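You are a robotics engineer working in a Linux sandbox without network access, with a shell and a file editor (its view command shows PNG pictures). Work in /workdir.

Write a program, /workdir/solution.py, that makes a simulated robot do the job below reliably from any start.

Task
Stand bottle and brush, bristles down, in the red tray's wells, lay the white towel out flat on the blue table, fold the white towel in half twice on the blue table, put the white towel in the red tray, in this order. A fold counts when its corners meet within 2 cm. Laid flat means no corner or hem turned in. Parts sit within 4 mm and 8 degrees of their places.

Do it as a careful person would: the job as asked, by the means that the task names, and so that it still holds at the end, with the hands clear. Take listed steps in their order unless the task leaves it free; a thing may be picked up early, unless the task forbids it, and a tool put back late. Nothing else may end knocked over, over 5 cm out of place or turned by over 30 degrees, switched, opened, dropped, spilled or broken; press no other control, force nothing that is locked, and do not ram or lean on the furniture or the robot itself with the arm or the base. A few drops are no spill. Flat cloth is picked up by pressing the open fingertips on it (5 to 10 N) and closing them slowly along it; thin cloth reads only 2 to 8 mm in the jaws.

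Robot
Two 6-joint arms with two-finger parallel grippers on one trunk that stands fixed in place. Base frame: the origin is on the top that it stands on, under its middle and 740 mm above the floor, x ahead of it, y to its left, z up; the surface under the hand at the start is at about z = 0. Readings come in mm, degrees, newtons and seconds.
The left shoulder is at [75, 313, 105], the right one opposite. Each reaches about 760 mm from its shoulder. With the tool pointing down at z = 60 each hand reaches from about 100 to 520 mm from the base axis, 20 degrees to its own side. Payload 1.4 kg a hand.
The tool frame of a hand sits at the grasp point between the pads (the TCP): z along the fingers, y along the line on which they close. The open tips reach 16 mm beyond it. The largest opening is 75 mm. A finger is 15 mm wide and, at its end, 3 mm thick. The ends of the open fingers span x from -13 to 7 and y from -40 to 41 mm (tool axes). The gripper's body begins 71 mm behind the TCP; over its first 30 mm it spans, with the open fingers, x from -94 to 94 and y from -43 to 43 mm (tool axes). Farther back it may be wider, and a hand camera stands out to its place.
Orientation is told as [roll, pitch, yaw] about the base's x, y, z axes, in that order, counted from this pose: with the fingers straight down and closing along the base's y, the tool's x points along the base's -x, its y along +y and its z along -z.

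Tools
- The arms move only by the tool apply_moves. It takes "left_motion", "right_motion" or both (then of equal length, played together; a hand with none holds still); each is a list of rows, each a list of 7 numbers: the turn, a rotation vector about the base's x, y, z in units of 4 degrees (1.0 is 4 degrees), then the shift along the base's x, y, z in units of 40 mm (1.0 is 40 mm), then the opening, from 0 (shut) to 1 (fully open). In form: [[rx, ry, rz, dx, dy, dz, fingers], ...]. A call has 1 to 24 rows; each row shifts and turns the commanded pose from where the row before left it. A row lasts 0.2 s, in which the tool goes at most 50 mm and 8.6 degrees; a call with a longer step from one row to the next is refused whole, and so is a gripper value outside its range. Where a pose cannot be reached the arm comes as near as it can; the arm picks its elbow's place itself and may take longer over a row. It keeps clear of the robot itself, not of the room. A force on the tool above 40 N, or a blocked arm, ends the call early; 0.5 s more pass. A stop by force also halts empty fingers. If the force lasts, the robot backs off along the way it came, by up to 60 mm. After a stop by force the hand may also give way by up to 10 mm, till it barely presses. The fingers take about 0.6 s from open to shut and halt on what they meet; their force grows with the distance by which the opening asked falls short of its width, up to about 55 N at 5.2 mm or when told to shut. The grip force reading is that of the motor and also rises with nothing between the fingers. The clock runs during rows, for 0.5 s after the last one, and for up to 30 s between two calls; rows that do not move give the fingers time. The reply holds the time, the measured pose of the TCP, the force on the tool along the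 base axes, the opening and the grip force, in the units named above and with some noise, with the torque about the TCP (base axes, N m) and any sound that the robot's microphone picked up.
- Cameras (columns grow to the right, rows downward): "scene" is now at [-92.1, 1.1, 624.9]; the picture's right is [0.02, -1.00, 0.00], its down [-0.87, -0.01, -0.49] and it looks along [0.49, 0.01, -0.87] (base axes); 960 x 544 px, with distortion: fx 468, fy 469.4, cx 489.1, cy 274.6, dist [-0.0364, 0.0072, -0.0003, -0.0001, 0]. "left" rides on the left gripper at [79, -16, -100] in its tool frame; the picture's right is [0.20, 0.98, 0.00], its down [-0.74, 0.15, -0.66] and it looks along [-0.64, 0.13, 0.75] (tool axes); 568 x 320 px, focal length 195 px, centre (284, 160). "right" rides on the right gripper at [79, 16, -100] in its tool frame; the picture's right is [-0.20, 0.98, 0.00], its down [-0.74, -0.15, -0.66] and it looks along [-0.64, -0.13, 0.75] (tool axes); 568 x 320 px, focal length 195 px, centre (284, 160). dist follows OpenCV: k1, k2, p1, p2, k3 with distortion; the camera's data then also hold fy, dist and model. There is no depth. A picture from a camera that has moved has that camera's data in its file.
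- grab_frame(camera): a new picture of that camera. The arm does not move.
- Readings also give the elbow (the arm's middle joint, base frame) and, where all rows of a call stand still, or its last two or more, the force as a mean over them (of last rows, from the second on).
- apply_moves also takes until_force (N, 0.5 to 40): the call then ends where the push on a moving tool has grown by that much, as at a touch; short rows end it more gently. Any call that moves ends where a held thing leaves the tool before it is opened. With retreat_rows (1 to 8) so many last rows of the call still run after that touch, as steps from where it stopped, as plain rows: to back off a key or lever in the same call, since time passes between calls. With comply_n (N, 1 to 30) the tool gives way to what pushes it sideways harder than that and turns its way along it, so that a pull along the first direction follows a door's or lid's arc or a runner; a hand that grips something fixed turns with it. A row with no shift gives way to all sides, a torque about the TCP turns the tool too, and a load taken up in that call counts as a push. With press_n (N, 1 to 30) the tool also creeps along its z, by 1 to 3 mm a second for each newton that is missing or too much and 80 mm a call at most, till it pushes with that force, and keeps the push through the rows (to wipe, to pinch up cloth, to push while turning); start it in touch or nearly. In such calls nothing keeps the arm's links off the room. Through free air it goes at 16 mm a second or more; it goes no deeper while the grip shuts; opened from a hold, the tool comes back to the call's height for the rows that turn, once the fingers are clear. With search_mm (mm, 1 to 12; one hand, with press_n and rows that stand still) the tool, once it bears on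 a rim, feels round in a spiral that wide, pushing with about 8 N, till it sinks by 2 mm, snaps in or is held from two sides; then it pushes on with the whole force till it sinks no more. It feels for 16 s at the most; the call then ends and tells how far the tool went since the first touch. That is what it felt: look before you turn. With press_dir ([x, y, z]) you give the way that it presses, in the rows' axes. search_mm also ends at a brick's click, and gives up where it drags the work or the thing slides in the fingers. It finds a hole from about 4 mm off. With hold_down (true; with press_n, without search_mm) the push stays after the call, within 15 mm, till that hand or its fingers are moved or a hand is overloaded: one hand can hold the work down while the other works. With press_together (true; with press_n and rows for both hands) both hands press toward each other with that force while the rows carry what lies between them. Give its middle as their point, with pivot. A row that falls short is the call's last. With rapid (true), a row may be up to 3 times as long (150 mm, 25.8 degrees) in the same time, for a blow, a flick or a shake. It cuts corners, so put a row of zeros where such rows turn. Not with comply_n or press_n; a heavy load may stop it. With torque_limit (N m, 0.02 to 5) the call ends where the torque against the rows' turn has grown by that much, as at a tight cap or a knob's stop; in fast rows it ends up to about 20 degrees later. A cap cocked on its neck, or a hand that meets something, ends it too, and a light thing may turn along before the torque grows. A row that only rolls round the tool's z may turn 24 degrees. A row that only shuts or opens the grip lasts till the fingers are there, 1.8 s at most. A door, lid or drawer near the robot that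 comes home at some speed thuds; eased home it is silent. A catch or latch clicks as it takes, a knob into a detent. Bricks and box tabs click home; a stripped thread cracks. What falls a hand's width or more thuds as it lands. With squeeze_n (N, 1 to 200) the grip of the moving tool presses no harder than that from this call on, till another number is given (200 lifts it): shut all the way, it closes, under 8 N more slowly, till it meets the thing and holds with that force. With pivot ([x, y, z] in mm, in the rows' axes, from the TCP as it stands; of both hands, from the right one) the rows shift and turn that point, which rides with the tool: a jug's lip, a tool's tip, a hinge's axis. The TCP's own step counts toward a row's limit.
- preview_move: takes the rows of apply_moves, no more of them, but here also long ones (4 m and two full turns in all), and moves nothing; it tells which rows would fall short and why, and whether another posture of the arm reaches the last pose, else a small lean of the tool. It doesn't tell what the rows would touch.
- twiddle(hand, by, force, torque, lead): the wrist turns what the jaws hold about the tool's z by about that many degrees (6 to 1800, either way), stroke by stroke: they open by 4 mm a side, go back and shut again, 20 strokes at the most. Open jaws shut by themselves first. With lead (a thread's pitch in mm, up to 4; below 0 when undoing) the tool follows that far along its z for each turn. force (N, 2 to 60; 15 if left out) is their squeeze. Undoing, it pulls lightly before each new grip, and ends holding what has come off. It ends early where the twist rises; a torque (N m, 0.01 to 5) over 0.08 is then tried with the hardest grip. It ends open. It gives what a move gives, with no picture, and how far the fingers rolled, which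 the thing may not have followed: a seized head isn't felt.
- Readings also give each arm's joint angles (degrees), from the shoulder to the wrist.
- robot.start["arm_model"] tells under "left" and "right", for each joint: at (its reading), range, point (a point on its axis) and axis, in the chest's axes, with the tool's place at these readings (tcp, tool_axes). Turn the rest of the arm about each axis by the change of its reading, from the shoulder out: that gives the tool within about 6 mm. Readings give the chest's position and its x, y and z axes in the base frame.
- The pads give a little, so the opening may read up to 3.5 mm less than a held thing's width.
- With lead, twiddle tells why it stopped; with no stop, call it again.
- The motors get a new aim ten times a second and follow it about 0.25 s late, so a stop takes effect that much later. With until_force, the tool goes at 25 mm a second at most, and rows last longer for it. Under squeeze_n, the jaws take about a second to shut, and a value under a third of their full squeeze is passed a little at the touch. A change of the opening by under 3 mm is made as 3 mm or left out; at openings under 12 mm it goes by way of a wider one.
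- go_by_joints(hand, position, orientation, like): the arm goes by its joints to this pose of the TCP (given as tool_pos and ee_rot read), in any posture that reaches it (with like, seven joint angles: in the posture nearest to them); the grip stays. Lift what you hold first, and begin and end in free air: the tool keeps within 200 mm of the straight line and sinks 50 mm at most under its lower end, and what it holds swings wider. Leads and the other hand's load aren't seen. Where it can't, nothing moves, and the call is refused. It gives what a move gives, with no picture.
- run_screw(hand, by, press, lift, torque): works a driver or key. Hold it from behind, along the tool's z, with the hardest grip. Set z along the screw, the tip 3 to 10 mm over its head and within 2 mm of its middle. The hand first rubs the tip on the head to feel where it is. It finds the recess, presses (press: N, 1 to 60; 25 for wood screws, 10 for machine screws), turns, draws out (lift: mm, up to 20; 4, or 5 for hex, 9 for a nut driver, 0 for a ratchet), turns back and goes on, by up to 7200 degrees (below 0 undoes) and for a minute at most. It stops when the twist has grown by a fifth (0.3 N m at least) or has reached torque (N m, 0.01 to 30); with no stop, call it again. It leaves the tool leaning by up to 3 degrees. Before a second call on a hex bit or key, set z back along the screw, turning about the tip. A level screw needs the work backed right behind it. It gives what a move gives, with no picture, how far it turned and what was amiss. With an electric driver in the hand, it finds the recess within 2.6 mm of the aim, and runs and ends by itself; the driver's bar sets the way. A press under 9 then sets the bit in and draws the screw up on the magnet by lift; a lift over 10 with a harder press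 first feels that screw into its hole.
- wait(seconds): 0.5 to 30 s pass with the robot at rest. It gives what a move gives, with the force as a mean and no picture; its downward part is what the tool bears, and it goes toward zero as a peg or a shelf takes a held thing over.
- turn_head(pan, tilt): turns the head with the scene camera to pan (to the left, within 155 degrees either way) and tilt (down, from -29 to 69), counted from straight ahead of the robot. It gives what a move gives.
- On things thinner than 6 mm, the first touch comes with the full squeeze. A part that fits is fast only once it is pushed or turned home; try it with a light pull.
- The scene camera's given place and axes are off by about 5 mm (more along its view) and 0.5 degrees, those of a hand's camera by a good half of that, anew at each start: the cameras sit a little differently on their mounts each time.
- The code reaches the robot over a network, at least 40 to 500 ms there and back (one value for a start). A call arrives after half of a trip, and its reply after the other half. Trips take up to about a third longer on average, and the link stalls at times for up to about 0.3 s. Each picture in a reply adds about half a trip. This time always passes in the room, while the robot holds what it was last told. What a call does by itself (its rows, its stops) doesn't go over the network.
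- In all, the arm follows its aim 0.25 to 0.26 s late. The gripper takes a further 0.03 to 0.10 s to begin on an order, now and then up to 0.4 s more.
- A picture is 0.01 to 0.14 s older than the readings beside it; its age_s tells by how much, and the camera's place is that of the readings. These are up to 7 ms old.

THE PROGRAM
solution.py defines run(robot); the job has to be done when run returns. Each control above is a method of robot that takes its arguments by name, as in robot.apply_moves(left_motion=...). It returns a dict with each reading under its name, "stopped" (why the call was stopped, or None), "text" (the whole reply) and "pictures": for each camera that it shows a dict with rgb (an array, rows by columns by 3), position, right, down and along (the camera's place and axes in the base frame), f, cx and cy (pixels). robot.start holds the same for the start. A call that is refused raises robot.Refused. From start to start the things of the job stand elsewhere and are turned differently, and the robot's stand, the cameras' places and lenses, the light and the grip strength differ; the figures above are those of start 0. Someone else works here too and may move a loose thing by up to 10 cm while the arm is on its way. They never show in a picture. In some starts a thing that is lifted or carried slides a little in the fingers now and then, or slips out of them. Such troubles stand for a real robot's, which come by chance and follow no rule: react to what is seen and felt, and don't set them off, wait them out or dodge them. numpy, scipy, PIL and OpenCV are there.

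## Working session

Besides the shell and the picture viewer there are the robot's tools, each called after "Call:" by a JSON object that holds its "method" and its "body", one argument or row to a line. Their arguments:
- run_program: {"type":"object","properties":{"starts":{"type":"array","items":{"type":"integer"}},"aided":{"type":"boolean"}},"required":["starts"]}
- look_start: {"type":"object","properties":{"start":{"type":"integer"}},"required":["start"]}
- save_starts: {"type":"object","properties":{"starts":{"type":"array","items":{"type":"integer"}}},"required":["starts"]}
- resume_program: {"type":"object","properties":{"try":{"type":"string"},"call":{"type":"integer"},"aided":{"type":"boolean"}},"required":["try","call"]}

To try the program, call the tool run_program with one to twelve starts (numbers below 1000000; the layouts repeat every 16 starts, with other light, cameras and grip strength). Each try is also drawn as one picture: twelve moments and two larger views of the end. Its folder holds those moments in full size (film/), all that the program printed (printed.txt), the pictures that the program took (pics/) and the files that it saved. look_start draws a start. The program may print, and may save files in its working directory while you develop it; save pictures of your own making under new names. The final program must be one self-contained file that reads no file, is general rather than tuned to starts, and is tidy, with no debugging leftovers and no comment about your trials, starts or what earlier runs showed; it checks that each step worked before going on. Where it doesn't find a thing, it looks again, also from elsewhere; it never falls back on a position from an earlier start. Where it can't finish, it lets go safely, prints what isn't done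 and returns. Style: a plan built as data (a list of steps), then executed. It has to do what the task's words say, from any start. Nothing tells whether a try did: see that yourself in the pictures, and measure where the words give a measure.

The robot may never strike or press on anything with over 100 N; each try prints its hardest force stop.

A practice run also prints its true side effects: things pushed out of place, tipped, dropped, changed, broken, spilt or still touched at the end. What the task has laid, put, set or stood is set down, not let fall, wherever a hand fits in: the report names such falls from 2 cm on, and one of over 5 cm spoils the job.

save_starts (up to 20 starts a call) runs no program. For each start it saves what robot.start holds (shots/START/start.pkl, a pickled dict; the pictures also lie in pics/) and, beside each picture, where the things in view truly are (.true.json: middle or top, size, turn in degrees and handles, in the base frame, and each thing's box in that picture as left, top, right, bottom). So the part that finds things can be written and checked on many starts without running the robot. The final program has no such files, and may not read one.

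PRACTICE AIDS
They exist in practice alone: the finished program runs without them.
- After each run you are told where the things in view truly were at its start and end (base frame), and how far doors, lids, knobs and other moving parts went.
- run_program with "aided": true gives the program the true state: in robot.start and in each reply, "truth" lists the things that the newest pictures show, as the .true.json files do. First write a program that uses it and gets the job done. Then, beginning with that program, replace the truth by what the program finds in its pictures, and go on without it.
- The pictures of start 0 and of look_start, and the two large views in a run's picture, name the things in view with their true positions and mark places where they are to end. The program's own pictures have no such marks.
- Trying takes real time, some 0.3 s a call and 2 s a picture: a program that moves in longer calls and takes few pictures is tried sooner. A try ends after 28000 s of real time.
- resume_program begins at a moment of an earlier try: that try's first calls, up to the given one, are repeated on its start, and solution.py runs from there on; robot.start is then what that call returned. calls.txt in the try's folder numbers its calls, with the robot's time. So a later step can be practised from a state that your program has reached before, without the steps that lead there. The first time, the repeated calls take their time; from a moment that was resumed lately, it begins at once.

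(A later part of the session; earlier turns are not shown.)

```bash
cd /workdir && cat src/i_cloth.py; cat dev/mk2.sh dev/dbg2.py dev/p2.py dev/rep.sh dev/off.py
```

```text
# ---------------------------------------------------------------- handling the towel

# The opening to begin with, the inner fingertip's depth from the hem, and the fingers' tilt toward the cloth.
Pinch = namedtuple("Pinch", "gap depth tilt")
SHALLOW_PINCH, DEEP_PINCH = Pinch(42, 24, 8), Pinch(50, 34, 10)
INWARD = {"left": -1, "right": 1}


def lowest_tip(rotation, gap):
    """How far the lower fingertip lies under the tool's point."""
    return abs(rotation[2, 1]) * gap / 2 - rotation[2] @ BETWEEN_TIPS


def touch_down(rig, hand, force):
    rig.nudge({hand: UP * (lowest_tip(rig.rotation(hand), rig.gap[hand]) + 5 - rig.position(hand)[2])},
              pace=6, until_force=12)
    rig.press([hand], force)


def still_holding(rig, hands):
    if any(rig.opening(hand) < 0.7 for hand in hands):
        raise Trouble("the towel is not in the fingers")


def pinch(cell, hand, towel, spot, aside, inward, yaw, style, hover=30.0):
    """Pinch up the hem at aside from a spot of the outline; gives what seen_by_hand made of that spot."""
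    rig = cell.rig
    place = at_height(spot + aside + inward * style.depth / 2, hover + 25)
    outward = level(place - ARM_FOOT[hand])

    def pose(spot, twist):
        rotation = leaned(hand, place + 12 * outward, pointing(facing(yaw + twist), inward, style.tilt),
                          outward - min(outward @ inward, 0) * inward)
        if rotation is None:
            raise Trouble("the towel is out of reach")
        inner_tip = rotation @ (BETWEEN_TIPS + [0, np.sign(rotation[:, 1] @ inward) * style.gap / 2, 0])
        return at_height(spot + aside + inward * style.depth - turn(-UP * twist) @ inner_tip,
                         hover + lowest_tip(rotation, style.gap)), rotation

    rig.travel({hand: pose(spot, 0)}, gap=style.gap)
    rig.settle({hand: pose(spot, 0)[0]}, 4.0)
    spot, twist = seen_by_hand(cell, hand, towel, spot)
    rig.go(hand, *pose(spot, twist), pace=20)
    rig.settle({hand: pose(spot, twist)[0]}, 1.5)
    touch_down(rig, hand, 7)
    SHOW('pressed', [hand])
    count, still = int(style.gap / 8), (0 * UP, 0 * UP)
    closing = [(0 * UP, inward * 0.45 * style.gap / count, style.gap * (1 - row / count)) for row in range(1, count + 1)]
    rig.play({hand: [(*still, style.gap)] * 2 + closing + [(*still, 0)] * 3}, press_n=7, press_dir=[0, 0, -1], squeeze_n=200)
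    rig.fingers([hand], 0)
    rig.lift_off([hand])
    SHOW('pinched', [hand])
    still_holding(rig, [hand])
    return spot, twist


def carry(rig, paths, pace):
    if not rig.move(paths, pace=pace):
        raise Trouble("a hand was stopped while it carried the towel")
    still_holding(rig, paths)


def take_long_edge(cell):
    """Pull the towel's left edge straight by its far corner, then take its near corner too."""
    rig, towel = cell.rig, survey_towel(cell)
    corner, _, back = towel.corner(heading(45))
    pinch(cell, "right", towel, corner, 40 * back, left_of(back), bearing(-back), DEEP_PINCH, hover=40)
    start = rig.position("right")
    pulled = np.array([615.0, min(start[1], -110.0), 60.0])
    trailing = towel.corner(heading(140))[0]
    trailing = pulled + min(span(trailing - pulled), 385) * level(trailing - pulled)
    edge = -np.degrees(np.arcsin(np.clip((trailing[1] + 220) / 350, 0.5, 0.75)))
    swung = at_height(trailing + 350 * heading(edge), 70)
    carry(rig, {"right": [(start + 25 * UP, rig.rotation("right")), (pulled, facing(0)), (swung, facing(-30))]}, 15)

    towel = survey_towel(cell, park=False)
    corner, _, short_edge = towel.corner(heading(edge + 140))
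    along = left_of(short_edge)
    pinch(cell, "left", towel, corner, 14 * along, short_edge, bearing(along), DEEP_PINCH)


def spread_towel(cell):
    """Hang the towel up by a long edge and lay it down away from the robot."""
    rig = cell.rig
    take_long_edge(cell)
    middle = (cell.table[0, 1] + cell.in_tray([0, -165, 0])[1]) / 2 + 6
    rows = {"left": middle + TOWEL_LENGTH / 2 - 16, "right": middle - TOWEL_LENGTH / 2 + 36}
    width = rows["left"] - rows["right"]
    nearest = next(x for x in range(185, 300, 5)
                   if leaned("right", np.array([x, rows["right"], 325]), facing(-90)) is not None)

    starts = {hand: (rig.position(hand), yaw_of(rig.rotation(hand))) for hand in HANDS}
    between = starts["right"][0] - starts["left"][0]
    centre = starts["left"][0] + between / 2
    paths = {hand: [] for hand in HANDS}
    for share in np.arange(1, 9) / 8:
        half = heading(bearing(between) * (1 - share) - 90 * share) * (span(between) * (1 - share) + width * share) / 2
        point = centre + ([340, rows["left"] - width / 2, 325] - centre) * [share, share, share ** 0.6]
        for hand in HANDS:
            paths[hand].append((point + INWARD[hand] * half, facing(starts[hand][1] * (1 - share) - 90 * share)))
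    carry(rig, paths, 25)
    poses = lambda *stations: {hand: [([nearest + x, rows[hand], z], facing(-90)) for x, z in stations] for hand in HANDS}
    carry(rig, poses((0, 325)), 25)
    cell.look('scene')
    carry(rig, poses((12, 295), (52, 245), (135, 155), (210, 78), (255, 44), (278, 34)), 16)
    SHOW('laid')
    rig.fingers(HANDS, 45, rows=2)
    rig.shift(HANDS, [22, 0, 5], 70 * UP, pace=14)


def towel_is_flat(cell):
    towel = survey_towel(cell)
    length, depth = towel.size()
    diagonals = [span(towel.far[one] - towel.near[other]) for one, other in (HANDS, HANDS[::-1])]
    NOTE('flat', round(length), round(depth), np.round(diagonals), round(towel.area / TOWEL_LENGTH / TOWEL_WIDTH, 3))
    return towel.area > 0.9 * TOWEL_LENGTH * TOWEL_WIDTH


def tool_pose(hand, tips, rotation):
    """The pose that has the fingertips at a point, with the rotation or as near to it as the arm allows."""
    rotation = within_reach(hand, tips - rotation @ BETWEEN_TIPS + 8 * UP, rotation)
    return tips - rotation @ BETWEEN_TIPS, rotation


def fold_away(cell):
    """First fold: both hands lay the near corners on the far ones."""
    rig, towel = cell.rig, survey_towel(cell)
    ahead = level(sum(towel.far.values()) - sum(towel.near.values()))
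    yaw, inward = bearing(ahead) - 90, {hand: INWARD[hand] * left_of(ahead) for hand in HANDS}
    offsets, far, twists = {}, {}, {}
    for hand, tuck in zip(HANDS, (8, -3)):
        near, twists[hand] = pinch(cell, hand, towel, towel.near[hand], 14 * inward[hand], ahead, yaw, SHALLOW_PINCH)
        offsets[hand] = ((rig.fingertips(hand) - near) @ inward[hand] + tuck) * inward[hand] - 24 * ahead
        far[hand] = towel.far[hand] + near - towel.near[hand]
        NOTE('held', hand, rig.fingertips(hand) - near)
    starts = {hand: rig.fingertips(hand) for hand in HANDS}
    cell.look('scene')

    def arc(*stations):
        return {hand: [tool_pose(hand, at_height(starts[hand] + share * (far[hand] + offsets[hand] - starts[hand]), z),
                                 facing(yaw + twists[hand])) for share, z in stations] for hand in HANDS}

    carry(rig, arc((0.08, 49), (0.28, 99), (0.5, 119), (0.7, 100), (0.84, 66), (0.89, 40)), 16)
    for hand in HANDS:
        far[hand], twists[hand] = seen_by_hand(cell, hand, towel, towel.far[hand], beyond=ahead)
    carry(rig, arc((0.96, 32), (1.0, 20)), 10)
    rig.settle({hand: poses[0][0] for hand, poses in arc((1.0, 19)).items()}, 2.0)
    SHOW('over'); NOTE('tips', rig.fingertips('left'), rig.fingertips('right')); cell.look('scene')
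    rig.fingers(HANDS, 45, rows=2)
    rig.shift(HANDS, 26 * ahead + 5 * UP, 70 * UP, pace=12)


def draw_strip(cell):
    """Slide the folded strip in line with the tray."""
    rig, towel = cell.rig, survey_towel(cell)
    NOTE('strip', np.round(towel.size()))
    goal = cell.tray[0][0] - towel.size()[1] / 2
    spots = {hand: towel.near[hand] + 38 * towel.ahead + 60 * INWARD[hand] * towel.left for hand in HANDS}
    rig.travel({hand: tool_pose(hand, spots[hand] + 46 * UP, facing(-45)) for hand in HANDS}, gap=16)
    for hand in HANDS:
        rig.nudge({hand: UP * (12 - rig.fingertips(hand)[2])}, pace=6, until_force=12)
    rig.press(HANDS, 5)
    ways = {hand: np.array([goal - towel.near[hand][0], 0, 0]) for hand in HANDS}
    rig.nudge(ways, pace=15, press_n=5, press_dir=[0, 0, -1])
    SHOW('slid')
    rig.lift_off(HANDS, 30)


def fold_across(cell):
    """Second fold: the right hand lays the strip's left end on its right end."""
    rig, towel = cell.rig, survey_towel(cell)
    across = level(towel.far["right"] + towel.near["right"] - towel.far["left"] - towel.near["left"])
    ahead = left_of(across)
    spots = {hand: towel.edge(towel.far[hand] - 35 * ahead - 50 * INWARD[hand] * across, INWARD[hand] * across)
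             for hand in HANDS}
    rig.travel({"right": tool_pose("right", spots["right"] - 25 * ahead - 8 * across + 40 * UP, facing(bearing(ahead)))}, gap=50)
    target, last_twist = seen_by_hand(cell, "right", towel, spots["right"])
    source, twist = pinch(cell, "right", towel, spots["left"], -25 * ahead, across, bearing(ahead), DEEP_PINCH, hover=34)
    start = rig.fingertips("right")
    NOTE('held', start - source)
    end = target + (start - source) @ ahead * ahead - 14 * across
    arc = (0.08, 64, -8), (0.28, 134, 0), (0.5, 164, 15), (0.7, 140, 30), (0.85, 98, 40), (0.95, 54, 45), (1.0, 34, 45)
    path = [tool_pose("right", at_height(start + share * (end - start), z),
                      pointing(facing(bearing(ahead) + twist + share * (last_twist - twist)), -across, tilt))
            for share, z, tilt in arc]
    carry(rig, {"right": path}, 16)
    rig.settle({"right": path[-1][0]}, 2.0)
    SHOW('over', ['right']); NOTE('tips', rig.fingertips('right'), target); cell.look('scene')
    rig.fingers(["right"], 22, rows=2)
    rig.shift(["right"], 25 * across + 15 * UP, 10 * across + 55 * UP, pace=12)


def stow_towel(cell, tilt=63, drag=35):
    """Take the packet by its crease and draw it over the rim into the tray."""
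    rig, towel, gap = cell.rig, survey_towel(cell), 54
    NOTE('packet', np.round(towel.size()))
    inward = -towel.left
    crease = towel.edge((sum(towel.near.values()) + sum(towel.far.values())) / 4, towel.left)
    rotation = pointing(facing(bearing(towel.ahead)), inward, tilt)
    hover = crease - 25 * inward + 25 * UP - rotation @ (BETWEEN_TIPS + [0, gap / 2, 0])
    rig.travel({"left": (hover, rotation)}, gap=gap)
    rig.settle({"left": hover}, 2.5)
    cell.look('left')
    touch_down(rig, "left", 4)
    rig.nudge({"left": 37 * inward}, pace=7.5, press_n=4, press_dir=[0, 0, -1])
    SHOW('under', ['left']); cell.look('left')
    for gap in (40, 26):
        rig.fingers(["left"], gap)
        rig.nudge({"left": -4 * UP})
    rig.fingers(["left"], 0, rows=2)
    rig.lift_off(["left"])
    SHOW('crease', ['left']); cell.look('left')
    still_holding(rig, ["left"])
    pose = lambda y, z, tilt: (cell.in_tray([0, y, z]) + cell.tray_shift, pointing(facing(0), heading(-90), tilt))
    first = at_height(rig.position("left") - 30 * inward, 60), pointing(facing(0), inward, 50)
    carry(rig, {"left": [first, pose(-250, 80, drag), pose(-210, 105, drag), pose(-130, 105, drag)]}, 14)
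    cell.look('scene')
    carry(rig, {"left": [pose(-35, 95, min(drag, 35)), pose(15, 72, 15), pose(47, 46, 0)]}, 14)
    SHOW('stowed', ['left']); cell.look('scene')
    rig.fingers(["left"], 40)
    rig.shift(["left"], 90 * UP + 8 * inward, pace=15)


#!/bin/bash
cd /workdir; cat src/[a-y]_*.py dev/dbg2.py dev/$1.py > solution.py; python3 -m pyflakes solution.py 2>/dev/null | head; date

# ---- development hooks
import pickle as _pk, builtins as _bi
np.set_printoptions(suppress=True, precision=1, linewidth=200)
_LOG=[]; _F=[None]; _RIG=[None]
def NOTE(*a):
    if _F[0] is None: _F[0]=open('notes.txt','w')
    _bi.print(f"{_RIG[0].now['clock']:6.1f}",*a,file=_F[0],flush=True)
def SHOW(tag,hs=HANDS):
    n=_RIG[0].now
    NOTE(tag,*[f"{h[0].upper()} {n[h+'_tool_pos']} {n[h+'_ee_rot']} F{n[h+'_contact_force']} o{n[h+'_opening']} g{n[h+'_finger_force']}" for h in hs],(n['stopped'] or '')[:60],*[v for k,v in n.items() if 'reach' in k])
def _look(self,camera):
    r=self.robot.grab_frame(camera=camera); p=r['pictures'][camera]
    t=r.get('truth'); t=t if isinstance(t,list) or t is None else t['things']
    tag=f'{len(_LOG):03d}'
    cv2.imwrite(f'{tag}_{camera}.png',p['rgb'][:,:,::-1])
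    q={k:v for k,v in p.items() if k!='rgb'}
    if camera in HANDS: q['position']=np.array(q['position'])+self.rig.rotation(camera) @ self.camera_offsets[camera]
    _LOG.append((tag,camera,q,{k:v for k,v in self.rig.now.items() if k not in('pictures','text')},t))
    _pk.dump(_LOG,open('log.pkl','wb'))
    self.truth=t; o=''
    for x in t or []:
        if 'towel' in x['name'] and _WATCH[0]=='towel': o+=f" {np.array(x['own_corners']).astype(int).tolist()} top {x['top_z']} open {x['lies_open']}"
        elif _WATCH[0] in x['name']: o+=f" {x['centre']} yaw {x.get('yaw')} tilt {x.get('tilt')}"
    NOTE('look',tag,camera,o)
    return View(dict(q,rgb=p['rgb']))
_WATCH=['bottle']
Cell.look=_look
_init=Rig.__init__
def _init2(self,robot): _init(self,robot); _RIG[0]=self
Rig.__init__=_init2
_play=Rig.play
def _play2(self,steps,**k):
    ok=_play(self,steps,**k)
    if not ok: SHOW('CUT',list(steps))
    return ok
Rig.play=_play2
def run(robot):
    cell=Cell(robot)
    try:
        for n in ('bottle','brush'):
            _WATCH[0]=n
            for k in range(3):
                try:
                    stand_part(cell,n); break
                except Trouble as e:
                    print('TROUBLE',n,e); SHOW('trouble')
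                    if cell.rig.opening('left')>8 and cell.rig.gap['left']==0: return
        _WATCH[0]='towel'
        for f in (spread_towel,towel_is_flat,fold_away,draw_strip,fold_across,stow_towel):
            NOTE('STEP',f.__name__)
            if f(cell) is False: print('not flat'); return
        NOTE('STEP end'); cell.park(); cell.look('scene')
    except Trouble as e:
        print('TROUBLE',f.__name__,e); SHOW('trouble'); cell.look('scene')
#!/bin/bash
# rep.sh run starts... : towel part of the notes
r=$1; shift
for s in "$@"; do echo == $s; sed -n '/STEP/,$p' /workdir/runs/${r}_start$s/notes.txt | grep -v 'trouble\|look .* \(left\|right\)\|hand sees' | sed 's/ F\[[^]]*\]//g; s/look //; s/ scene//; s/, /,/g; s/  */ /g; s/\.[0-9]\([],]\)/\1/g' | cut -c1-${W:-170}; done
import sys,pickle,json,glob,os
NOTE=print
for f in sorted(os.path.basename(x)[:-3] for x in glob.glob('/workdir/src/[a-y]_*.py')):
    if os.path.exists(f'/workdir/src/{f}.py'): exec(open(f'/workdir/src/{f}.py').read())
np.set_printoptions(suppress=True, precision=1, linewidth=200)
def logged(run):
    d=glob.glob(f'/workdir/runs/{run:03d}_*')[0] if isinstance(run,int) else run
    out={}
    for tag,c,p,n,t in pickle.load(open(d+'/log.pkl','rb')):
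        p=dict(p); p['rgb']=cv2.imread(f'{d}/{tag}_{c}.png')[:,:,::-1].copy(); out[f'{tag}_{c}']=(p,n,t)
    return out
def shot(s):
    d=pickle.load(open(f'/workdir/shots/{s}/start.pkl','rb'))
    return d,json.load(open(f'/workdir/shots/{s}/pics/000_scene.true.json'))['things']
def save(ims,cols,path='/tmp/a.png'):
    ims=[np.clip(i if i.ndim==3 else np.dstack([i]*3),0,255).astype(np.uint8) for i in ims]
    H=max(i.shape[0] for i in ims); W=max(i.shape[1] for i in ims)
    S=np.zeros((H*((len(ims)+cols-1)//cols),W*cols,3),np.uint8)
    for k,i in enumerate(ims): S[k//cols*H:k//cols*H+i.shape[0],k%cols*W:k%cols*W+i.shape[1]]=i
    cv2.imwrite(path,S[:,:,::-1])
def overlay(view,items,box=None,k=2):
    im=cv2.resize(view.rgb,None,fx=k,fy=k,interpolation=cv2.INTER_CUBIC).copy()
    for shape,p,R in items:
        for q in (view.project(shape.edges(view,p,R)[0])+.5)*k-.5:
            if abs(q).max()<1e4: im[int(np.clip(round(q[1]),0,im.shape[0]-1)),int(np.clip(round(q[0]),0,im.shape[1]-1))]=(255,255,0)
    return im if box is None else im[box[1]*k:box[3]*k,box[0]*k:box[2]*k]
def tru(t,n):
    x=[q for q in t if n in q['name']]
    return x[-1] if x else None
def hand(n,h='left'):
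    return np.array(n[h+'_tool_pos'],float),Rotation.from_euler('xyz',n[h+'_ee_rot'],degrees=True).as_matrix()@FINGERS_DOWN
```

```bash
cd /workdir && cat src/g_parts.py src/e_find.py src/c_view.py
```

```text
# ---------------------------------------------------------------- bottle and brush

# Balls (x, y, z, radius) that cover the left hand with its camera, in the tool's axes.
HAND_BALLS = np.array([[x, side * y, z, radius] for side in (1, -1) for x, y, z, radius in (
    (-3, 40, 6, 11), (-8, 44, -18, 15), (-32, 44, -24, 14), (-10, 50, -52, 19), (-45, 50, -52, 19),
    (-78, 50, -58, 17), (-20, 22, -94, 24), (-70, 22, -94, 24))] + [[90, -16, -110, 26], [45, -8, -128, 22]])
SHOULDER_BALLS = np.array([[60, 300, 60, 45], [70, 300, 115, 55]])


def part_balls(part, foot):
    return np.array([[*(foot + UP * z), radius] for z, radius in ((18, 23), (45, 21), (70, 20), (part.height - 12, 13))])


def clearance(poses, obstacles, held=None):
    """The least gap between the left hand (and a part that it holds upright) and the obstacles along a path."""
    least = 100.0
    for (start, rotation), (end, last_rotation) in zip(poses, poses[1:]):
        for share in np.linspace(0, 1, 12):
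            position = start + share * (end - start)
            turned = turn(share * turn_between(rotation, last_rotation)) @ rotation
            if not reaches("left", position, pointing(turned, position - ARM_FOOT["left"], 8)) \
                    and not reaches("left", position, turned):
                return -100.0
            balls = np.c_[HAND_BALLS[:, :3] @ turned.T + position, HAND_BALLS[:, 3]]
            if held:
                balls = np.vstack([balls, part_balls(held, position - UP * held.grip_height)])
            gaps = np.linalg.norm(balls[:, None, :3] - obstacles[:, :3], axis=2) - balls[:, 3:] - obstacles[:, 3]
            least = min(least, gaps.min(initial=least))
    return least


def carrying_path(cell, part, start, rotation, part_yaw, obstacles):
    """The clearest way from a grip to just over the part's well, and its clearance."""
    goal = cell.in_tray(part.well) + UP * (part.grip_height + 38)
    yaw = yaw_of(rotation)
    if len(part.yaws) > 1:
        fitting = wrapped(bearing(cell.tray[1][:, 0]) - part_yaw, 180)
        spins = [fitting, fitting - 180 * np.sign(fitting)]
    else:
        spins = [bearing(goal - ARM_FOOT["left"]) + side - yaw for side in (0, 35, -35, 55, -55)]
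    best = -np.inf, None, None
    for spin in spins:
        end = turn(UP * spin) @ rotation
        for rise, back, aside in ((48, 0, 0), (48, 80, 0), (48, 80, 70), (48, 80, -70), (145, 80, 0)):
            lifted = start + UP * rise
            via = lifted - back * heading(yaw) + aside * heading(yaw + 90)
            over = at_height(goal, lifted[2])
            path = [(start, rotation), (start + UP * 48, rotation), (via, rotation),
                    ((via + over) / 2, turn(UP * spin / 2) @ rotation), (over, end), (goal, end)]
            gap = clearance(path + [(goal - UP * 38, end)], obstacles, part)
            merit = min(gap, 18) - (rise + back + abs(aside)) / 60 - abs(spin) / 90
            if merit > best[0]:
                best = merit, path[1:], gap
    return best[1:]


def choose_grip(cell, part, foot, part_yaw, obstacles):
    """A hand rotation that reaches the part and its well and keeps clear of the other part."""
    point = foot + UP * part.grip_height
    radial = bearing(point - ARM_FOOT["left"])
    best = -np.inf, None
    for aside in (0, 25, -25, 50, -50):
        upright = facing(radial + aside)
        least = next((lean for lean in range(10, 60, 3)
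                      if reaches("left", point + UP * 25, pointing(upright, heading(radial + aside), lean))), None)
        for lean in (max(least, 20), least) if least else ():
            rotation = pointing(upright, heading(radial + aside), lean)
            gap = min(clearance([(point - 85 * rotation[:, 2], rotation), (point, rotation)], obstacles),
                      carrying_path(cell, part, point, rotation, part_yaw, obstacles)[1])
            if min(gap, 15) > best[0]:
                best = min(gap, 15), rotation
            if gap >= 15:
                return rotation
    if best[0] < 0:
        raise Trouble(f"no hand fits to the {part.name}")
    return best[1]


def refit_part(view, part, foot, rotation):
    """The part near where it was thought to be; it may have slid or swung a little."""
    pivot = foot + rotation[:, 2] * part.grip_height
    across = view.axes[0]
    starts = [(0 * UP, 0 * UP), (0 * UP, -9 * rotation[:, 2]), (9 * across, 0 * UP), (-9 * across, 0 * UP)]
    fits = [fit_shape(view, part.shape, pivot + shift + turn(spin) @ (foot - pivot), turn(spin) @ rotation,
                      pivot + shift, [3, 3, 5, 3, 3, 3], (6, 4, 3, 2, 1.5, 1.5)) for spin, shift in starts]
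    best = max(fits, key=lambda fit: fit[2])
    best = fits[0] if fits[0][2] > best[2] - 0.06 else best
    if best[2] < 0.35:
        raise Trouble(f"the {part.name} is not where it should be")
    return best[:2]


def refit_tray(cell, view):
    """The tray as the left hand's camera sees it."""
    position, rotation = cell.tray
    fits = [fit_shape(view, TRAY, position + shift, rotation, cell.rig.position("left"), [4, 4, 4, 8, 8, 5],
                      (14, 10, 8, 6, 4, 3, 2, 1.5, 1.5)) for shift in [0 * UP, *ring(14, 0, count=5)]]
    position, rotation, confirmed = max(fits, key=lambda fit: fit[2])
    if confirmed < 0.3:
        raise Trouble("the tray is not where it was")
    return position, rotation


def settle_quarter_turn(part, sightings):
    """The last sighting's rotation, or that turned by a quarter where all the pictures together fit it better."""
    options = [turn(UP * yaw) for yaw in ((0, 90) if len(part.yaws) > 1 else (0,))]
    scores = [sum(fit_shape(view, part.shape, foot, rotation @ option, foot + rotation[:, 2] * part.grip_height,
                            [2, 2, 8, 3, 3, 3], (4, 3, 2, 1.5, 1.5))[2] for view, foot, rotation in sightings)
              for option in options]
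    NOTE('quarter', np.round(scores, 2).tolist())
    return sightings[-1][2] @ options[int(np.argmax(scores))]


def grasp_part(cell, part, foot, rotation, obstacles):
    """Take the standing part; gives its foot and rotation in the tool's axes."""
    rig = cell.rig
    for _ in range(3):
        grip = choose_grip(cell, part, foot, bearing(rotation[:, 0]), obstacles)
        rig.travel({"left": (foot + UP * part.grip_height - 85 * grip[:, 2], grip)}, gap=FULL_OPENING)
        view = cell.look("left")
        seen = find_part(view, part, cell.table, 3.0)
        if seen is None:
            raise Trouble(f"the {part.name} is no longer there")
        moved, (foot, rotation) = span(seen[0] - foot), seen[:2]
        if moved < 30:
            break
    sightings = [(view, foot, rotation)]
    for _ in range(5):
        axis, point = rotation[:, 2], foot + rotation[:, 2] * part.grip_height
        closing = rig.rotation("left")[:, 1]
        miss = rig.rotation("left").T @ (point - rig.position("left"))
        if np.all(abs(miss) < [3.5, 1.5, 4]) and abs(closing @ axis) < 0.05:
            break
        square = np.cross(np.cross(axis, closing), axis)
        rig.go("left", point, aligning(closing, square / np.linalg.norm(square)) @ rig.rotation("left"), pace=20)
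        rig.settle({"left": point}, 1.0)
        view = cell.look("left")
        foot, rotation = refit_part(view, part, foot, rotation)
        sightings.append((view, foot, rotation))
    rig.fingers(["left"], part.grip_width + 12)
    rig.fingers(["left"], 0, rows=4, squeeze_n=35)
    rig.fingers(["left"], 0, rows=3)
    if abs(rig.opening("left") - part.grip_width) > 3:
        raise Trouble(f"the {part.name} does not sit straight in the fingers")
    foot, rotation = refit_part(cell.look("left"), part, foot, settle_quarter_turn(part, sightings))
    return rig.rotation("left").T @ (foot - rig.position("left")), rig.rotation("left").T @ rotation


def seat_part(cell, part, held):
    """Lower the held part into its well, guided by the hand's camera."""
    rig, on_rim = cell.rig, False
    for attempt in range(12):
        if rig.opening("left") < 8:
            raise Trouble(f"the {part.name} slipped from the fingers")
        view, hand, tool = cell.look("left"), rig.position("left"), rig.rotation("left")
        origin, tray = refit_tray(cell, view)
        foot, rotation = refit_part(view, part, hand + tool @ held[0], tool @ held[1])
        height = (foot - origin) @ tray[:, 2]
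        if on_rim and abs(height - part.rim) < 6:
            ray = foot - view.origin
            foot = foot + ray * (part.rim - height) / (ray @ tray[:, 2])
        held = tool.T @ (foot - hand), tool.T @ rotation

        to_base = cell.tray[1] @ tray.T
        tilt = turn_between(np.eye(3), aligning(to_base @ rotation[:, 2], UP))
        twist = -wrapped(bearing(tray.T @ rotation[:, 0]), 180) if len(part.yaws) > 1 else 0.0
        spin = tilt * (np.linalg.norm(tilt) > 6) + UP * twist * (abs(twist) > 3)
        miss = to_base @ (origin + tray @ at_height(part.well, part.rim + 4) - foot)
        NOTE('seat', part.name, attempt, on_rim, round(height, 1), miss, tilt, round(twist, 1))
        if on_rim:
            rig.lift_off(["left"], 4)
        lever = to_base @ (hand - foot)
        goal = hand + miss + turn(spin) @ lever - lever
        if spin.any():
            rig.go("left", goal, turn(spin) @ tool, pace=15)
        rig.settle({"left": goal}, 0.8)
        on_rim = not spin.any() and span(miss) < 3.5
        if on_rim:
            heights = [rig.position("left")[2]]
            while len(heights) < 2 or heights[-2] - heights[-1] > 2 and len(heights) < 6:
                rig.press(["left"], 5, rows=8)
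                heights.append(rig.position("left")[2])
            NOTE('sunk', np.array(heights) - heights[0])
            if heights[0] - heights[-1] > part.rim - 9:
                return
    raise Trouble(f"the {part.name} does not go into its well")


def standing_in_well(cell, view, part):
    foot = cell.in_tray(part.well)
    seen, rotation, confirmed = fit_shape(view, part.shape, foot, cell.tray[1], foot, [2, 2, 2, 3, 3, 2], (3, 2, 1.5, 1.5))
    NOTE('in well', part.name, seen - foot, round(confirmed, 2))
    return confirmed > 0.4 and np.linalg.norm(seen - foot) < 8 and rotation[2, 2] > 0.99


def stand_part(cell, name):
    rig, part = cell.rig, PARTS[name]

    def locate(view):
        found = {other.name: find_part(view, other, cell.table, 0.3) for other in PARTS.values()}
        return (found, view) if found[name] else None

    found, view = cell.survey(locate, name)
    obstacles = np.vstack([SHOULDER_BALLS] + [
        part_balls(other, found[other.name][0] if found[other.name] else cell.in_tray(other.well))
        for other in PARTS.values() if other is not part])
    held = grasp_part(cell, part, *found[name][:2], obstacles)
    part_yaw = bearing(rig.rotation("left") @ held[1][:, 0])
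    path, _ = carrying_path(cell, part, rig.position("left"), rig.rotation("left"), part_yaw, obstacles)
    if not rig.move({"left": path}, pace=30):
        raise Trouble(f"the {name} was stopped on its way")
    seat_part(cell, part, held)
    cell.tray_shift = at_height(rig.position("left") - cell.in_tray(part.well), 0)
    NOTE('tray shift', cell.tray_shift)
    rig.fingers(["left"], part.grip_width + 22, rows=2, squeeze_n=200)
    rig.go("left", rig.position("left") - 85 * rig.rotation("left")[:, 2], pace=20)


def part_stands(cell, name):
    return cell.survey(lambda view: standing_in_well(cell, view, PARTS[name]), "tray")


# ---------------------------------------------------------------- finding things

Part = namedtuple("Part", "name shape colour colour_heights yaws grip_height grip_width height well rim")
PARTS = {"bottle": Part("bottle", BOTTLE, "green", (12, 35, 55, 75), (0,), 66, 37, 124, ROUND_WELL, 29.6),
         "brush": Part("brush", BRUSH, "wood", (26, 42, 58), (0, 45, 90, 135), 90, 19.6, 106, SQUARE_WELL, 23.8)}


def blobs(mask, smallest):
    """The connected patches of a mask, the largest first."""
    _, labels, stats, _ = cv2.connectedComponentsWithStats(mask.astype(np.uint8))
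    return [labels == i + 1 for i in np.argsort(-stats[1:, 4]) if stats[i + 1, 4] >= smallest]


def camera_offset(view, position, rotation, opening):
    """How far a hand's camera is from its given place (tool axes), judged by where it sees the fingers."""
    fingers = Solid(*([(FINGER + [0, opening / 2, 0]) * [1, side, 1]] for side in (1, -1)))
    seen, _, confirmed = fit_shape(view, fingers, position, rotation, position, [0.01] * 3 + [3] * 3)
    return rotation.T @ (position - seen) if confirmed > 0.2 else np.zeros(3)


def find_table(view):
    """The blue table's corners with the least and with the greatest x and y."""
    points = grid((0, -900), (900, 900), 2.0, 0)
    patches = blobs(cv2.medianBlur(sample(view.mask("table"), view.project(points)), 5) > 0.5, 20000)
    if not patches:
        return None
    top = patches[0]
    far = np.percentile([points[0, row, 0].max() for row in top if row.any()], 60)
    sides = np.percentile([points[column, 0, 1][[0, -1]] for column in top.T if column.any()], [15, 85], axis=0)
    return np.array([[0.0, sides[0, 0]], [far, sides[1, 1]]])


def table_area(view):
    """The part of a picture that has the blue table behind it."""
    area = np.zeros(view.red.shape, np.uint8)
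    patches = blobs(cv2.medianBlur(view.mask("table") * (view.red < view.blue + 0.12), 5), 2500)
    if patches:
        cv2.fillConvexPoly(area, cv2.convexHull(np.argwhere(np.any(patches, 0))[:, ::-1].astype(np.int32)), 1)
    return cv2.erode(area, np.ones((3, 3)))


def over_table(points, table, margin):
    return np.all((points[..., :2] > table[0] + margin) & (points[..., :2] < table[1] - margin), -1)


def find_tray(view):
    """The tray's place and its turn about the upright, from the scene camera."""
    fits = []
    for patch in blobs(view.mask("red"), 1500)[:1]:
        outline = view.on_plane(np.argwhere(patch)[::3, ::-1], 22)[:, :2]
        middle, sides, angle = cv2.minAreaRect(outline.astype(np.float32))
        middle = at_height(middle, 0)
        for yaw in angle + 90 * (sides[0] > sides[1]) + np.array([0, 180]):
            fits.append(fit_shape(view, TRAY, middle, turn(UP * yaw), middle, [0.3, 0.3, 3, 12, 12, 1],
                                  (10, 8, 6, 4, 3, 2, 1.5, 1.5)))
    if not fits or max(fit[2] for fit in fits) < 0.4:
        return None
    position, rotation, _ = max(fits, key=lambda fit: fit[2])
    return at_height(position, 0), turn(UP * bearing(rotation[:, 0]))


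def find_part(view, part, table, tilt_slack):
    """Foot and rotation of the bottle or the brush where it stands on the table."""
    mask = view.mask(part.colour) * table_area(view)
    fits = []
    for patch in blobs(cv2.morphologyEx(mask.astype(np.uint8), cv2.MORPH_OPEN, np.ones((4, 4))), 16)[:3]:
        for z in part.colour_heights:
            spot = view.on_plane(np.argwhere(patch).mean(0)[::-1], z)
            for yaw in part.yaws:
                fits.append(fit_shape(view, part.shape, at_height(spot, 0), turn(UP * yaw), at_height(spot, 90),
                                      [tilt_slack, tilt_slack, 25, 15, 15, 2]))
    fits = [fit for fit in fits if fit[2] > 0.45 and over_table(fit[0], table, 0)]
    return max(fits, key=lambda fit: fit[2]) if fits else None


# ---------------------------------------------------------------- pictures

class View:
    """A picture with its camera's place, its colours taken relative to the blue table's."""

    def __init__(self, picture, shift=0.0):
        self.rgb = cv2.GaussianBlur(np.asarray(picture["rgb"], np.float32), (0, 0), 0.6)
        self.origin = np.array(picture["position"], float) + shift
        self.axes = np.array([picture["right"], picture["down"], picture["along"]], float)
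        self.focal = np.array([picture["f"], picture.get("fy", picture["f"])], float)
        self.centre = np.array([picture["cx"], picture["cy"]], float) - 0.5
        self.distortion = np.array(picture.get("dist", np.zeros(5)), float)

        logs = np.log(self.rgb + 4)
        smooth = cv2.blur(logs, (7, 7)).reshape(-1, 3)
        smooth = smooth[(smooth[:, 1] > 3.6) & (smooth[:, 2] - smooth[:, 1] > -0.1)]
        blueness = smooth[:, 2] - smooth[:, 0]
        table = smooth[blueness > max(np.percentile(blueness, 95) - 0.15, 0.1)] if len(smooth) else smooth
        logs -= np.median(table, 0) if len(table) > 500 else np.float32([4.62, 4.79, 4.92])
        self.red, self.light, self.blue = logs[..., 0] - logs[..., 1], logs[..., 1], logs[..., 2] - logs[..., 1]
        self.colour = np.dstack([self.red, self.blue, 0.4 * self.light])

    def mask(self, kind):
        red, blue, light = self.red, self.blue, self.light
        if kind == "table":
            found = (abs(red - blue) < 0.2) & (abs(red + blue) < 0.25) & (light > -0.9)
        elif kind == "white":
            found = (red - blue > 0.18) & (red - blue < 0.62) & (red > 0) & (red < 0.33) & (light > -0.35)
        elif kind == "red":
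            found = (red > 0.6) & (red + blue > 0.25)
        elif kind == "green":
            found = (red < -0.15) & (blue < -0.3)
        else:
            found = (red > 0.25) & (blue < -0.35) & (red + blue < 0.25)
        return found.astype(np.float32)

    def project(self, points):
        local = (np.asarray(points, float) - self.origin) @ self.axes.T
        depth = np.maximum(local[..., 2], 1.0)
        x, y = local[..., 0] / depth, local[..., 1] / depth
        k1, k2, p1, p2, k3 = self.distortion
        r2 = np.minimum(x * x + y * y, 3.0)
        gain = 1 + r2 * (k1 + r2 * (k2 + r2 * k3))
        bent = [x * gain + 2 * p1 * x * y + p2 * (r2 + 2 * x * x), y * gain + 2 * p2 * x * y + p1 * (r2 + 2 * y * y)]
        return np.stack(bent, -1) * self.focal + self.centre

    def on_plane(self, pixels, z):
        flat = (np.asarray(pixels, float) - self.centre) / self.focal
        straight = cv2.undistortPoints(flat.reshape(-1, 1, 2), np.eye(3), self.distortion).reshape(flat.shape)
        rays = straight @ self.axes[:2] + self.axes[2]
        return self.origin + rays * (z - self.origin[2]) / np.minimum(rays[..., 2:], -1e-3)

    def shows(self, pixels, margin):
        return np.all((pixels > margin) & (pixels < np.array(self.rgb.shape[1::-1]) - margin), -1)


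def sample(image, pixels):
    """Interpolated values of an image at a two-dimensional array of pixels; zero outside it."""
    pixels = np.clip(pixels, -1e4, 1e4).astype(np.float32)
    return cv2.remap(image, pixels[..., 0], pixels[..., 1], cv2.INTER_LINEAR)


def grid(low, high, step, z):
    """Points of a level grid, x along the rows and y along the columns."""
    x, y = np.meshgrid(np.arange(low[0], high[0], step), np.arange(low[1], high[1], step))
    return np.dstack([x, y, np.full(x.shape, float(z))])
```

```bash
cd /workdir && ls runs/026_start0 runs/026_start0/film && W=220 bash dev/rep.sh 026 0
```

```text
runs/026_start0:
000_scene.png
001_left.png
002_left.png
003_left.png
004_left.png
005_scene.png
006_left.png
007_left.png
008_left.png
009_left.png
010_left.png
011_scene.png
012_right.png
013_scene.png
014_left.png
015_scene.png
016_scene.png
017_scene.png
018_left.png
019_right.png
020_scene.png
021_left.png
022_right.png
023_scene.png
024_scene.png
025_scene.png
026_right.png
027_right.png
028_scene.png
029_scene.png
030_scene.png
031_scene.png
032_scene.png
033_scene.png
calls.txt
film
film.png
log.pkl
notes.txt
pics
printed.txt
solution.py

runs/026_start0/film:
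00_0s.png
01_18s.png
02_49s.png
03_71s.png
04_100s.png
05_125s.png
06_169s.png
07_200s.png
08_247s.png
09_294s.png
10_322s.png
11_323s.png
== 0
 84.6 STEP spread_towel
 88.4 011 [[350,-307,9],[555,-96,18],[234,-71,3],[179,-355,3]] top 42.0 open 0.67
 106.3 pressed R [549,-108,19] [-10,-31,-4] o49.6 g0.1 
 113.1 pinched R [542,-126,22] [-10,-29,-4] o1.4 g50.0 
 117.2 013 [[384,-304,9],[547,-244,63],[222,-58,3],[219,-351,3]] top 71.0 open 0.65
 132.6 pressed L [232,-75,23] [-10,0,-4] o49.6 g0.1 
 139.8 pinched L [229,-94,29] [-9,0,-4] o4.4 g16.5 
 146.6 015 [[109,-368,66],[205,-383,331],[216,-1,308],[188,23,53]] top 333.0 open 0.2
 155.4 laid L [476,-6,41] [11,-9,-90] o4.4 g16.9 R [481,-369,35] [1,1,-89] o1.0 g47.4 
 160.0 STEP towel_is_flat
 168.3 016 [[200,-395,3],[495,-391,3],[503,9,3],[215,20,3]] top 26.0 open 0.95
 168.3 flat 410 293 [509. 499.] 0.946
 168.3 STEP fold_away
 168.3 017 [[200,-395,3],[495,-391,3],[503,9,3],[215,20,3]] top 26.0 open 0.95
 186.1 pressed L [218,10,22] [7,-0,-90] o42.2 g0.1 
 191.7 pinched L [235,12,28] [7,0,-90] o2.7 g48.1 
 191.7 held left [ 20.4 -15.5 12]
 202.5 pressed R [194,-367,18] [7,0,-90] o42.2 g0.0 
 208.2 pinched R [211,-364,31] [6,1,-90] o2.7 g19.1 
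 208.2 held right [18.8 18.7 15]
 208.2 020 [[213,-387,14],[486,-397,3],[500,16,3],[237,17,19]] top 22.0 open 0.95
 220.2 over L [482,-2,31] [13,-10,-89] o2.7 g47.9 R [461,-372,31] [-1,-0,-92] o2.7 g19.1 
 220.2 tips [486.3 -8.6 16] [ 461.1 -375.8 15]
 220.2 023 [[461,-395,14],[486,-403,3],[509,19,3],[482,-1,21]] top 27.0 open 0.55
 225.7 STEP draw_strip
 233.9 024 [[471,-396,19],[488,-402,3],[496,19,3],[487,2,15]] top 20.0 open 0.55
 233.9 strip [419. 142.]
 252.0 slid L [249,-45,26] [-0,-18,-44] o15.6 g0.0 R [262,-334,21] [3,-4,-45] o15.6 g0.0 
 254.4 STEP fold_across
 262.0 025 [[323,-394,18],[341,-398,3],[338,22,3],[328,5,15]] top 18.0 open 0.55
 282.4 pressed R [282,12,27] [-9,-2,0] o49.6 g0.0 
 288.2 pinched R [283,10,28] [-5,-3,0] o5.1 g55.2 
 288.2 held [-20.8 -8.2 13. ]
 299.1 over R [282,-393,45] [29,-7,6] o5.4 g55.5 
 299.1 tips [ 286.3 -385. 31] [ 306.6 -395.4 0. ]
 299.1 028 [[327,-402,9],[345,-404,3],[387,-367,3],[328,-395,45]] top 45.0 open 0.3
 308.5 STEP stow_towel
 315.0 029 [[329,-403,8],[346,-405,3],[380,-504,3],[329,-546,3]] top 23.0 open 0.37
 315.0 030 [[329,-403,8],[346,-405,3],[380,-504,3],[329,-546,3]] top 23.0 open 0.37
 315.0 031 [[329,-403,8],[346,-405,3],[380,-504,3],[329,-546,3]] top 23.0 open 0.37
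 315.0 032 [[329,-403,8],[346,-405,3],[380,-504,3],[329,-546,3]] top 23.0 open 0.37
 315.0 033 [[329,-403,8],[346,-405,3],[380,-504,3],[329,-546,3]] top 23.0 open 0.37
```

```bash
cd /workdir && python3 -c "
import cv2,numpy as np
d='runs/026_start0/'
ims=[cv2.resize(cv2.imread(d+f),(640,363)) for f in ['025_scene.png','028_scene.png','029_scene.png']]
ims.append(cv2.resize(cv2.imread(d+'027_right.png'),(640,363)))
cv2.imwrite('/tmp/a.png',np.vstack([np.hstack(ims[:2]),np.hstack(ims[2:])]))"
```

```text
(no output)
```

View /tmp/a.png

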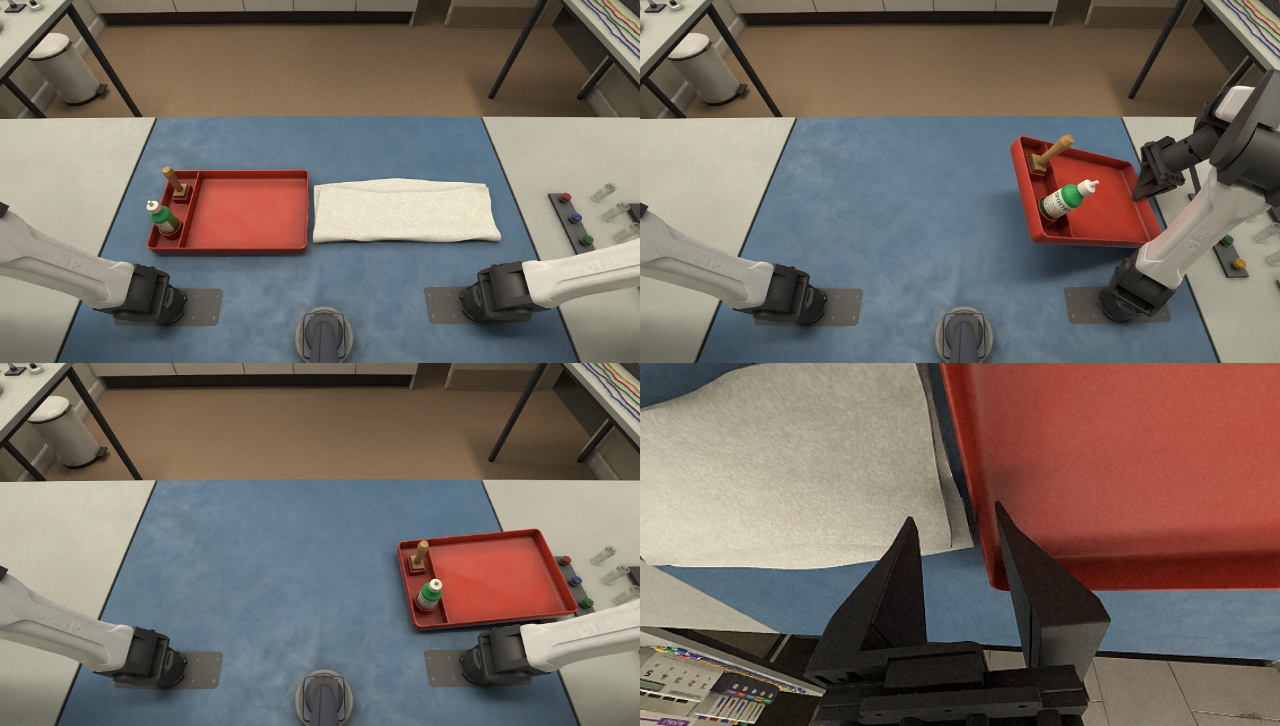

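```bash
cd /workdir && python3 -c "
import cv2,numpy as np,glob
ims=[]
for s in (0,7,14):
    d=f'runs/026_start{s}/'
    fs=sorted(glob.glob(d+'0??_*.png'))
    n=open(d+'notes.txt').read().split('held right')[1]
    import re
    t=re.findall(r'look (\d+) (left|right)',n)[:2]
    ims.append(np.hstack([cv2.imread(f'{d}{a}_{b}.png') for a,b in t]))
cv2.imwrite('/tmp/a.png',np.vstack(ims))"; for s in 7 8 14 15; do W=200 bash dev/rep.sh 026 $s | sed -n '/STEP towel_is/,/STEP fold_across/p' | grep -v 'STEP\|slid\|flat' | tail -n +2; done
```

```text
 196.9 020 [[182,-506,3],[476,-518,3],[500,-106,3],[204,-88,3]] top 7.0 open 1.0
 217.4 pressed L [202,-110,23] [8,-1,-93] o41.6 g0.0 
 222.7 pinched L [215,-110,29] [8,-1,-93] o2.8 g53.9 
 222.7 held left [ 15.5 -15.2 13]
 234.0 pressed R [188,-473,19] [8,0,-91] o41.6 g0.0 
 239.9 pinched R [202,-470,25] [6,1,-91] o2.8 g49.1 
 239.9 held right [19.7 12.8 9]
 239.9 023 [[198,-491,9],[441,-511,3],[478,-96,3],[221,-94,7]] top 28.0 open 0.93
 251.3 over L [459,-128,33] [27,-26,-96] o2.8 g54.1 R [418,-486,34] [-0,-0,-91] o2.8 g48.1 
 251.3 tips [ 466.1 -138.1 21] [ 418.2 -489.5 18]
 251.3 026 [[417,-503,18],[441,-511,3],[490,-98,3],[467,-122,7]] top 32.0 open 0.52
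 264.0 027 [[469,-489,9],[441,-511,3],[489,-95,3],[485,-122,23]] top 23.0 open 0.53
 264.0 strip [410. 141.]
 188.1 020 [[192,-469,3],[488,-510,4],[544,-96,3],[285,-75,3]] top 28.0 open 0.96
 207.0 pressed L [283,-90,23] [10,-2,-98] o41.9 g0.0 
 212.6 pinched L [299,-92,28] [10,-3,-98] o2.4 g55.2 
 212.6 held left [ 16.5 -17.9 13]
 226.7 pressed R [199,-462,22] [7,0,-102] o42.4 g0.1 
 232.8 pinched R [218,-460,29] [7,1,-102] o2.7 g55.1 
 232.8 held right [22. 17.2 13]
 232.8 023 [[213,-463,16],[474,-513,5],[546,-99,3],[303,-79,17]] top 28.0 open 0.93
 245.5 over L [520,-118,27] [36,-24,-103] o2.4 g54.6 R [461,-498,35] [-0,0,-102] o2.7 g55.0 
 245.5 tips [ 527.9 -128. 16] [ 460.3 -501.3 19]
 245.5 026 [[456,-501,25],[476,-514,4],[550,-103,3],[524,-108,12]] top 28.0 open 0.53
 259.3 027 [[469,-512,14],[474,-514,3],[552,-106,3],[546,-125,18]] top 19.0 open 0.53
 259.3 strip [419. 136.]
 153.9 021 [[238,-333,3],[533,-365,5],[589,45,2],[297,82,3]] top 9.0 open 1.0
 169.8 pressed L [283,66,17] [8,-1,-100] o41.3 g0.0 
 174.8 pinched L [298,69,21] [8,0,-100] o2.3 g53.8 
 174.8 held left [ 16.8 -14.6 5]
 187.5 pressed R [238,-301,16] [7,0,-96] o42.5 g0.0 
 192.6 pinched R [252,-300,25] [7,1,-96] o2.3 g26.2 
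 192.6 held right [20.6 14. 9]
 192.6 024 [[254,-325,14],[529,-366,5],[583,50,3],[312,76,17]] top 17.0 open 0.99
 203.3 over L [562,41,30] [23,-7,-100] o2.3 g54.0 R [505,-339,34] [-0,-0,-94] o2.3 g25.7 
 203.3 tips [568.4 35.9 16] [ 504.8 -342.3 18. ]
 203.3 027 [[504,-361,21],[531,-364,5],[590,53,3],[570,43,19]] top 23.0 open 0.53
 215.1 028 [[518,-360,15],[534,-360,4],[582,56,3],[580,52,17]] top 18.0 open 0.54
 215.1 strip [421. 152.]
 168.1 022 [[236,-271,3],[531,-296,3],[562,114,3],[282,132,23]] top 23.0 open 1.0
 182.8 pressed L [297,122,20] [7,-0,-94] o41.7 g0.4 
 187.7 pinched L [316,122,25] [8,0,-94] o7.8 g14.0 
 187.7 held left [ 24.4 -17. 10]
 199.6 pressed R [242,-255,22] [7,-0,-95] o42.1 g0.0 
 204.5 pinched R [260,-253,31] [7,1,-95] o3.4 g52.0 
 204.5 held right [24.7 16.8 15]
 204.5 025 [[258,-263,17],[524,-299,3],[563,115,3],[313,130,26]] top 26.0 open 0.95
 214.8 over L [536,103,31] [11,-3,-96] o4.1 g52.6 R [509,-282,32] [-0,-0,-94] o3.1 g52.0 
 214.8 tips [538.9 98.8 16. ] [ 509.4 -285.3 16]
 214.8 028 [[506,-289,19],[523,-297,3],[569,112,3],[534,107,32]] top 32.0 open 0.51
 231.7 029 [[514,-300,11],[522,-299,3],[559,116,3],[568,111,10]] top 23.0 open 0.51
 231.7 strip [414. 139.]
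```

View /tmp/a.png

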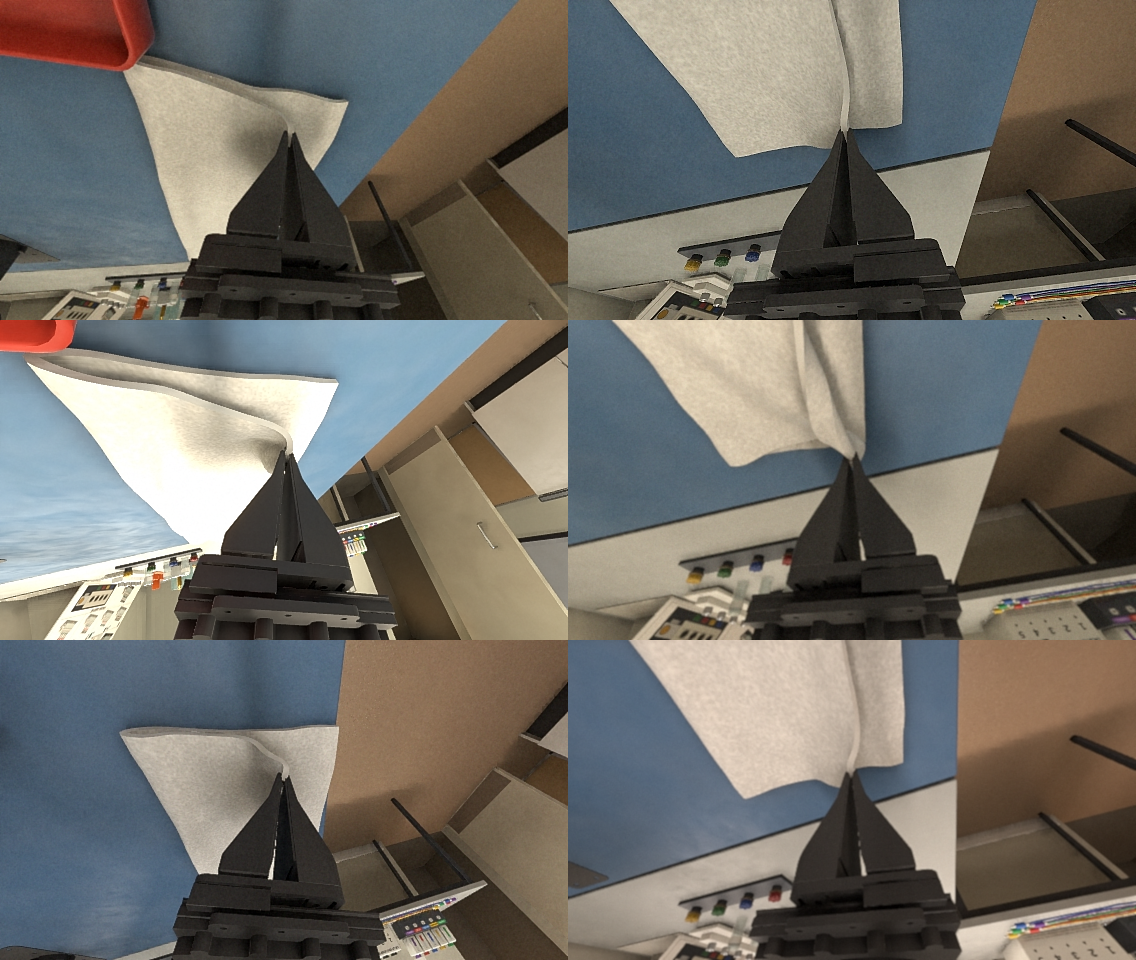

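```bash
cd /workdir && python3 -c "
import cv2,numpy as np,glob
ims=[]
for s,a,b,c in ((7,'020','023','027'),(8,'020','023','027'),(0,'017','020','024')):
    d=f'runs/026_start{s}/'
    x0=500 if s else 430
    ims.append(np.hstack([cv2.imread(f'{d}{t}_scene.png')[170:420,x0:x0+400] for t in (a,b,c)]))
cv2.imwrite('/tmp/a.png',np.vstack(ims))"; grep -n "hand sees" runs/026_start7/notes.txt
```

```text
32: 124.5 hand sees right [ 477.  -192.1    0. ] [-2.9 -3.1  0. ] 2 0.99
37: 156.0 hand sees left [ 275.6 -129.     0. ] [ -1. -13.   0.] 0 0.98
48: 209.0 hand sees left [203.2 -87.    0. ] [ -1. -12.   0.] 0 0.96
53: 226.4 hand sees right [ 179.  -502.5    0. ] [ 5.4 17.2  0. ] 2 0.99
59: 245.3 hand sees left [ 499.  -109.1    0. ] [-11.   -2.4   0. ] 4 0.99
61: 245.3 hand sees right [ 471.5 -514.2    0. ] [-29.9  12.9   0. ] 2 0.94
72: 297.7 hand sees right [ 321.6 -504.2    0. ] [0.7 8.  0. ] 2 0.97
74: 305.4 hand sees right [293.8 -86.5   0. ] [  3. -11.   0.] 0 0.98
```

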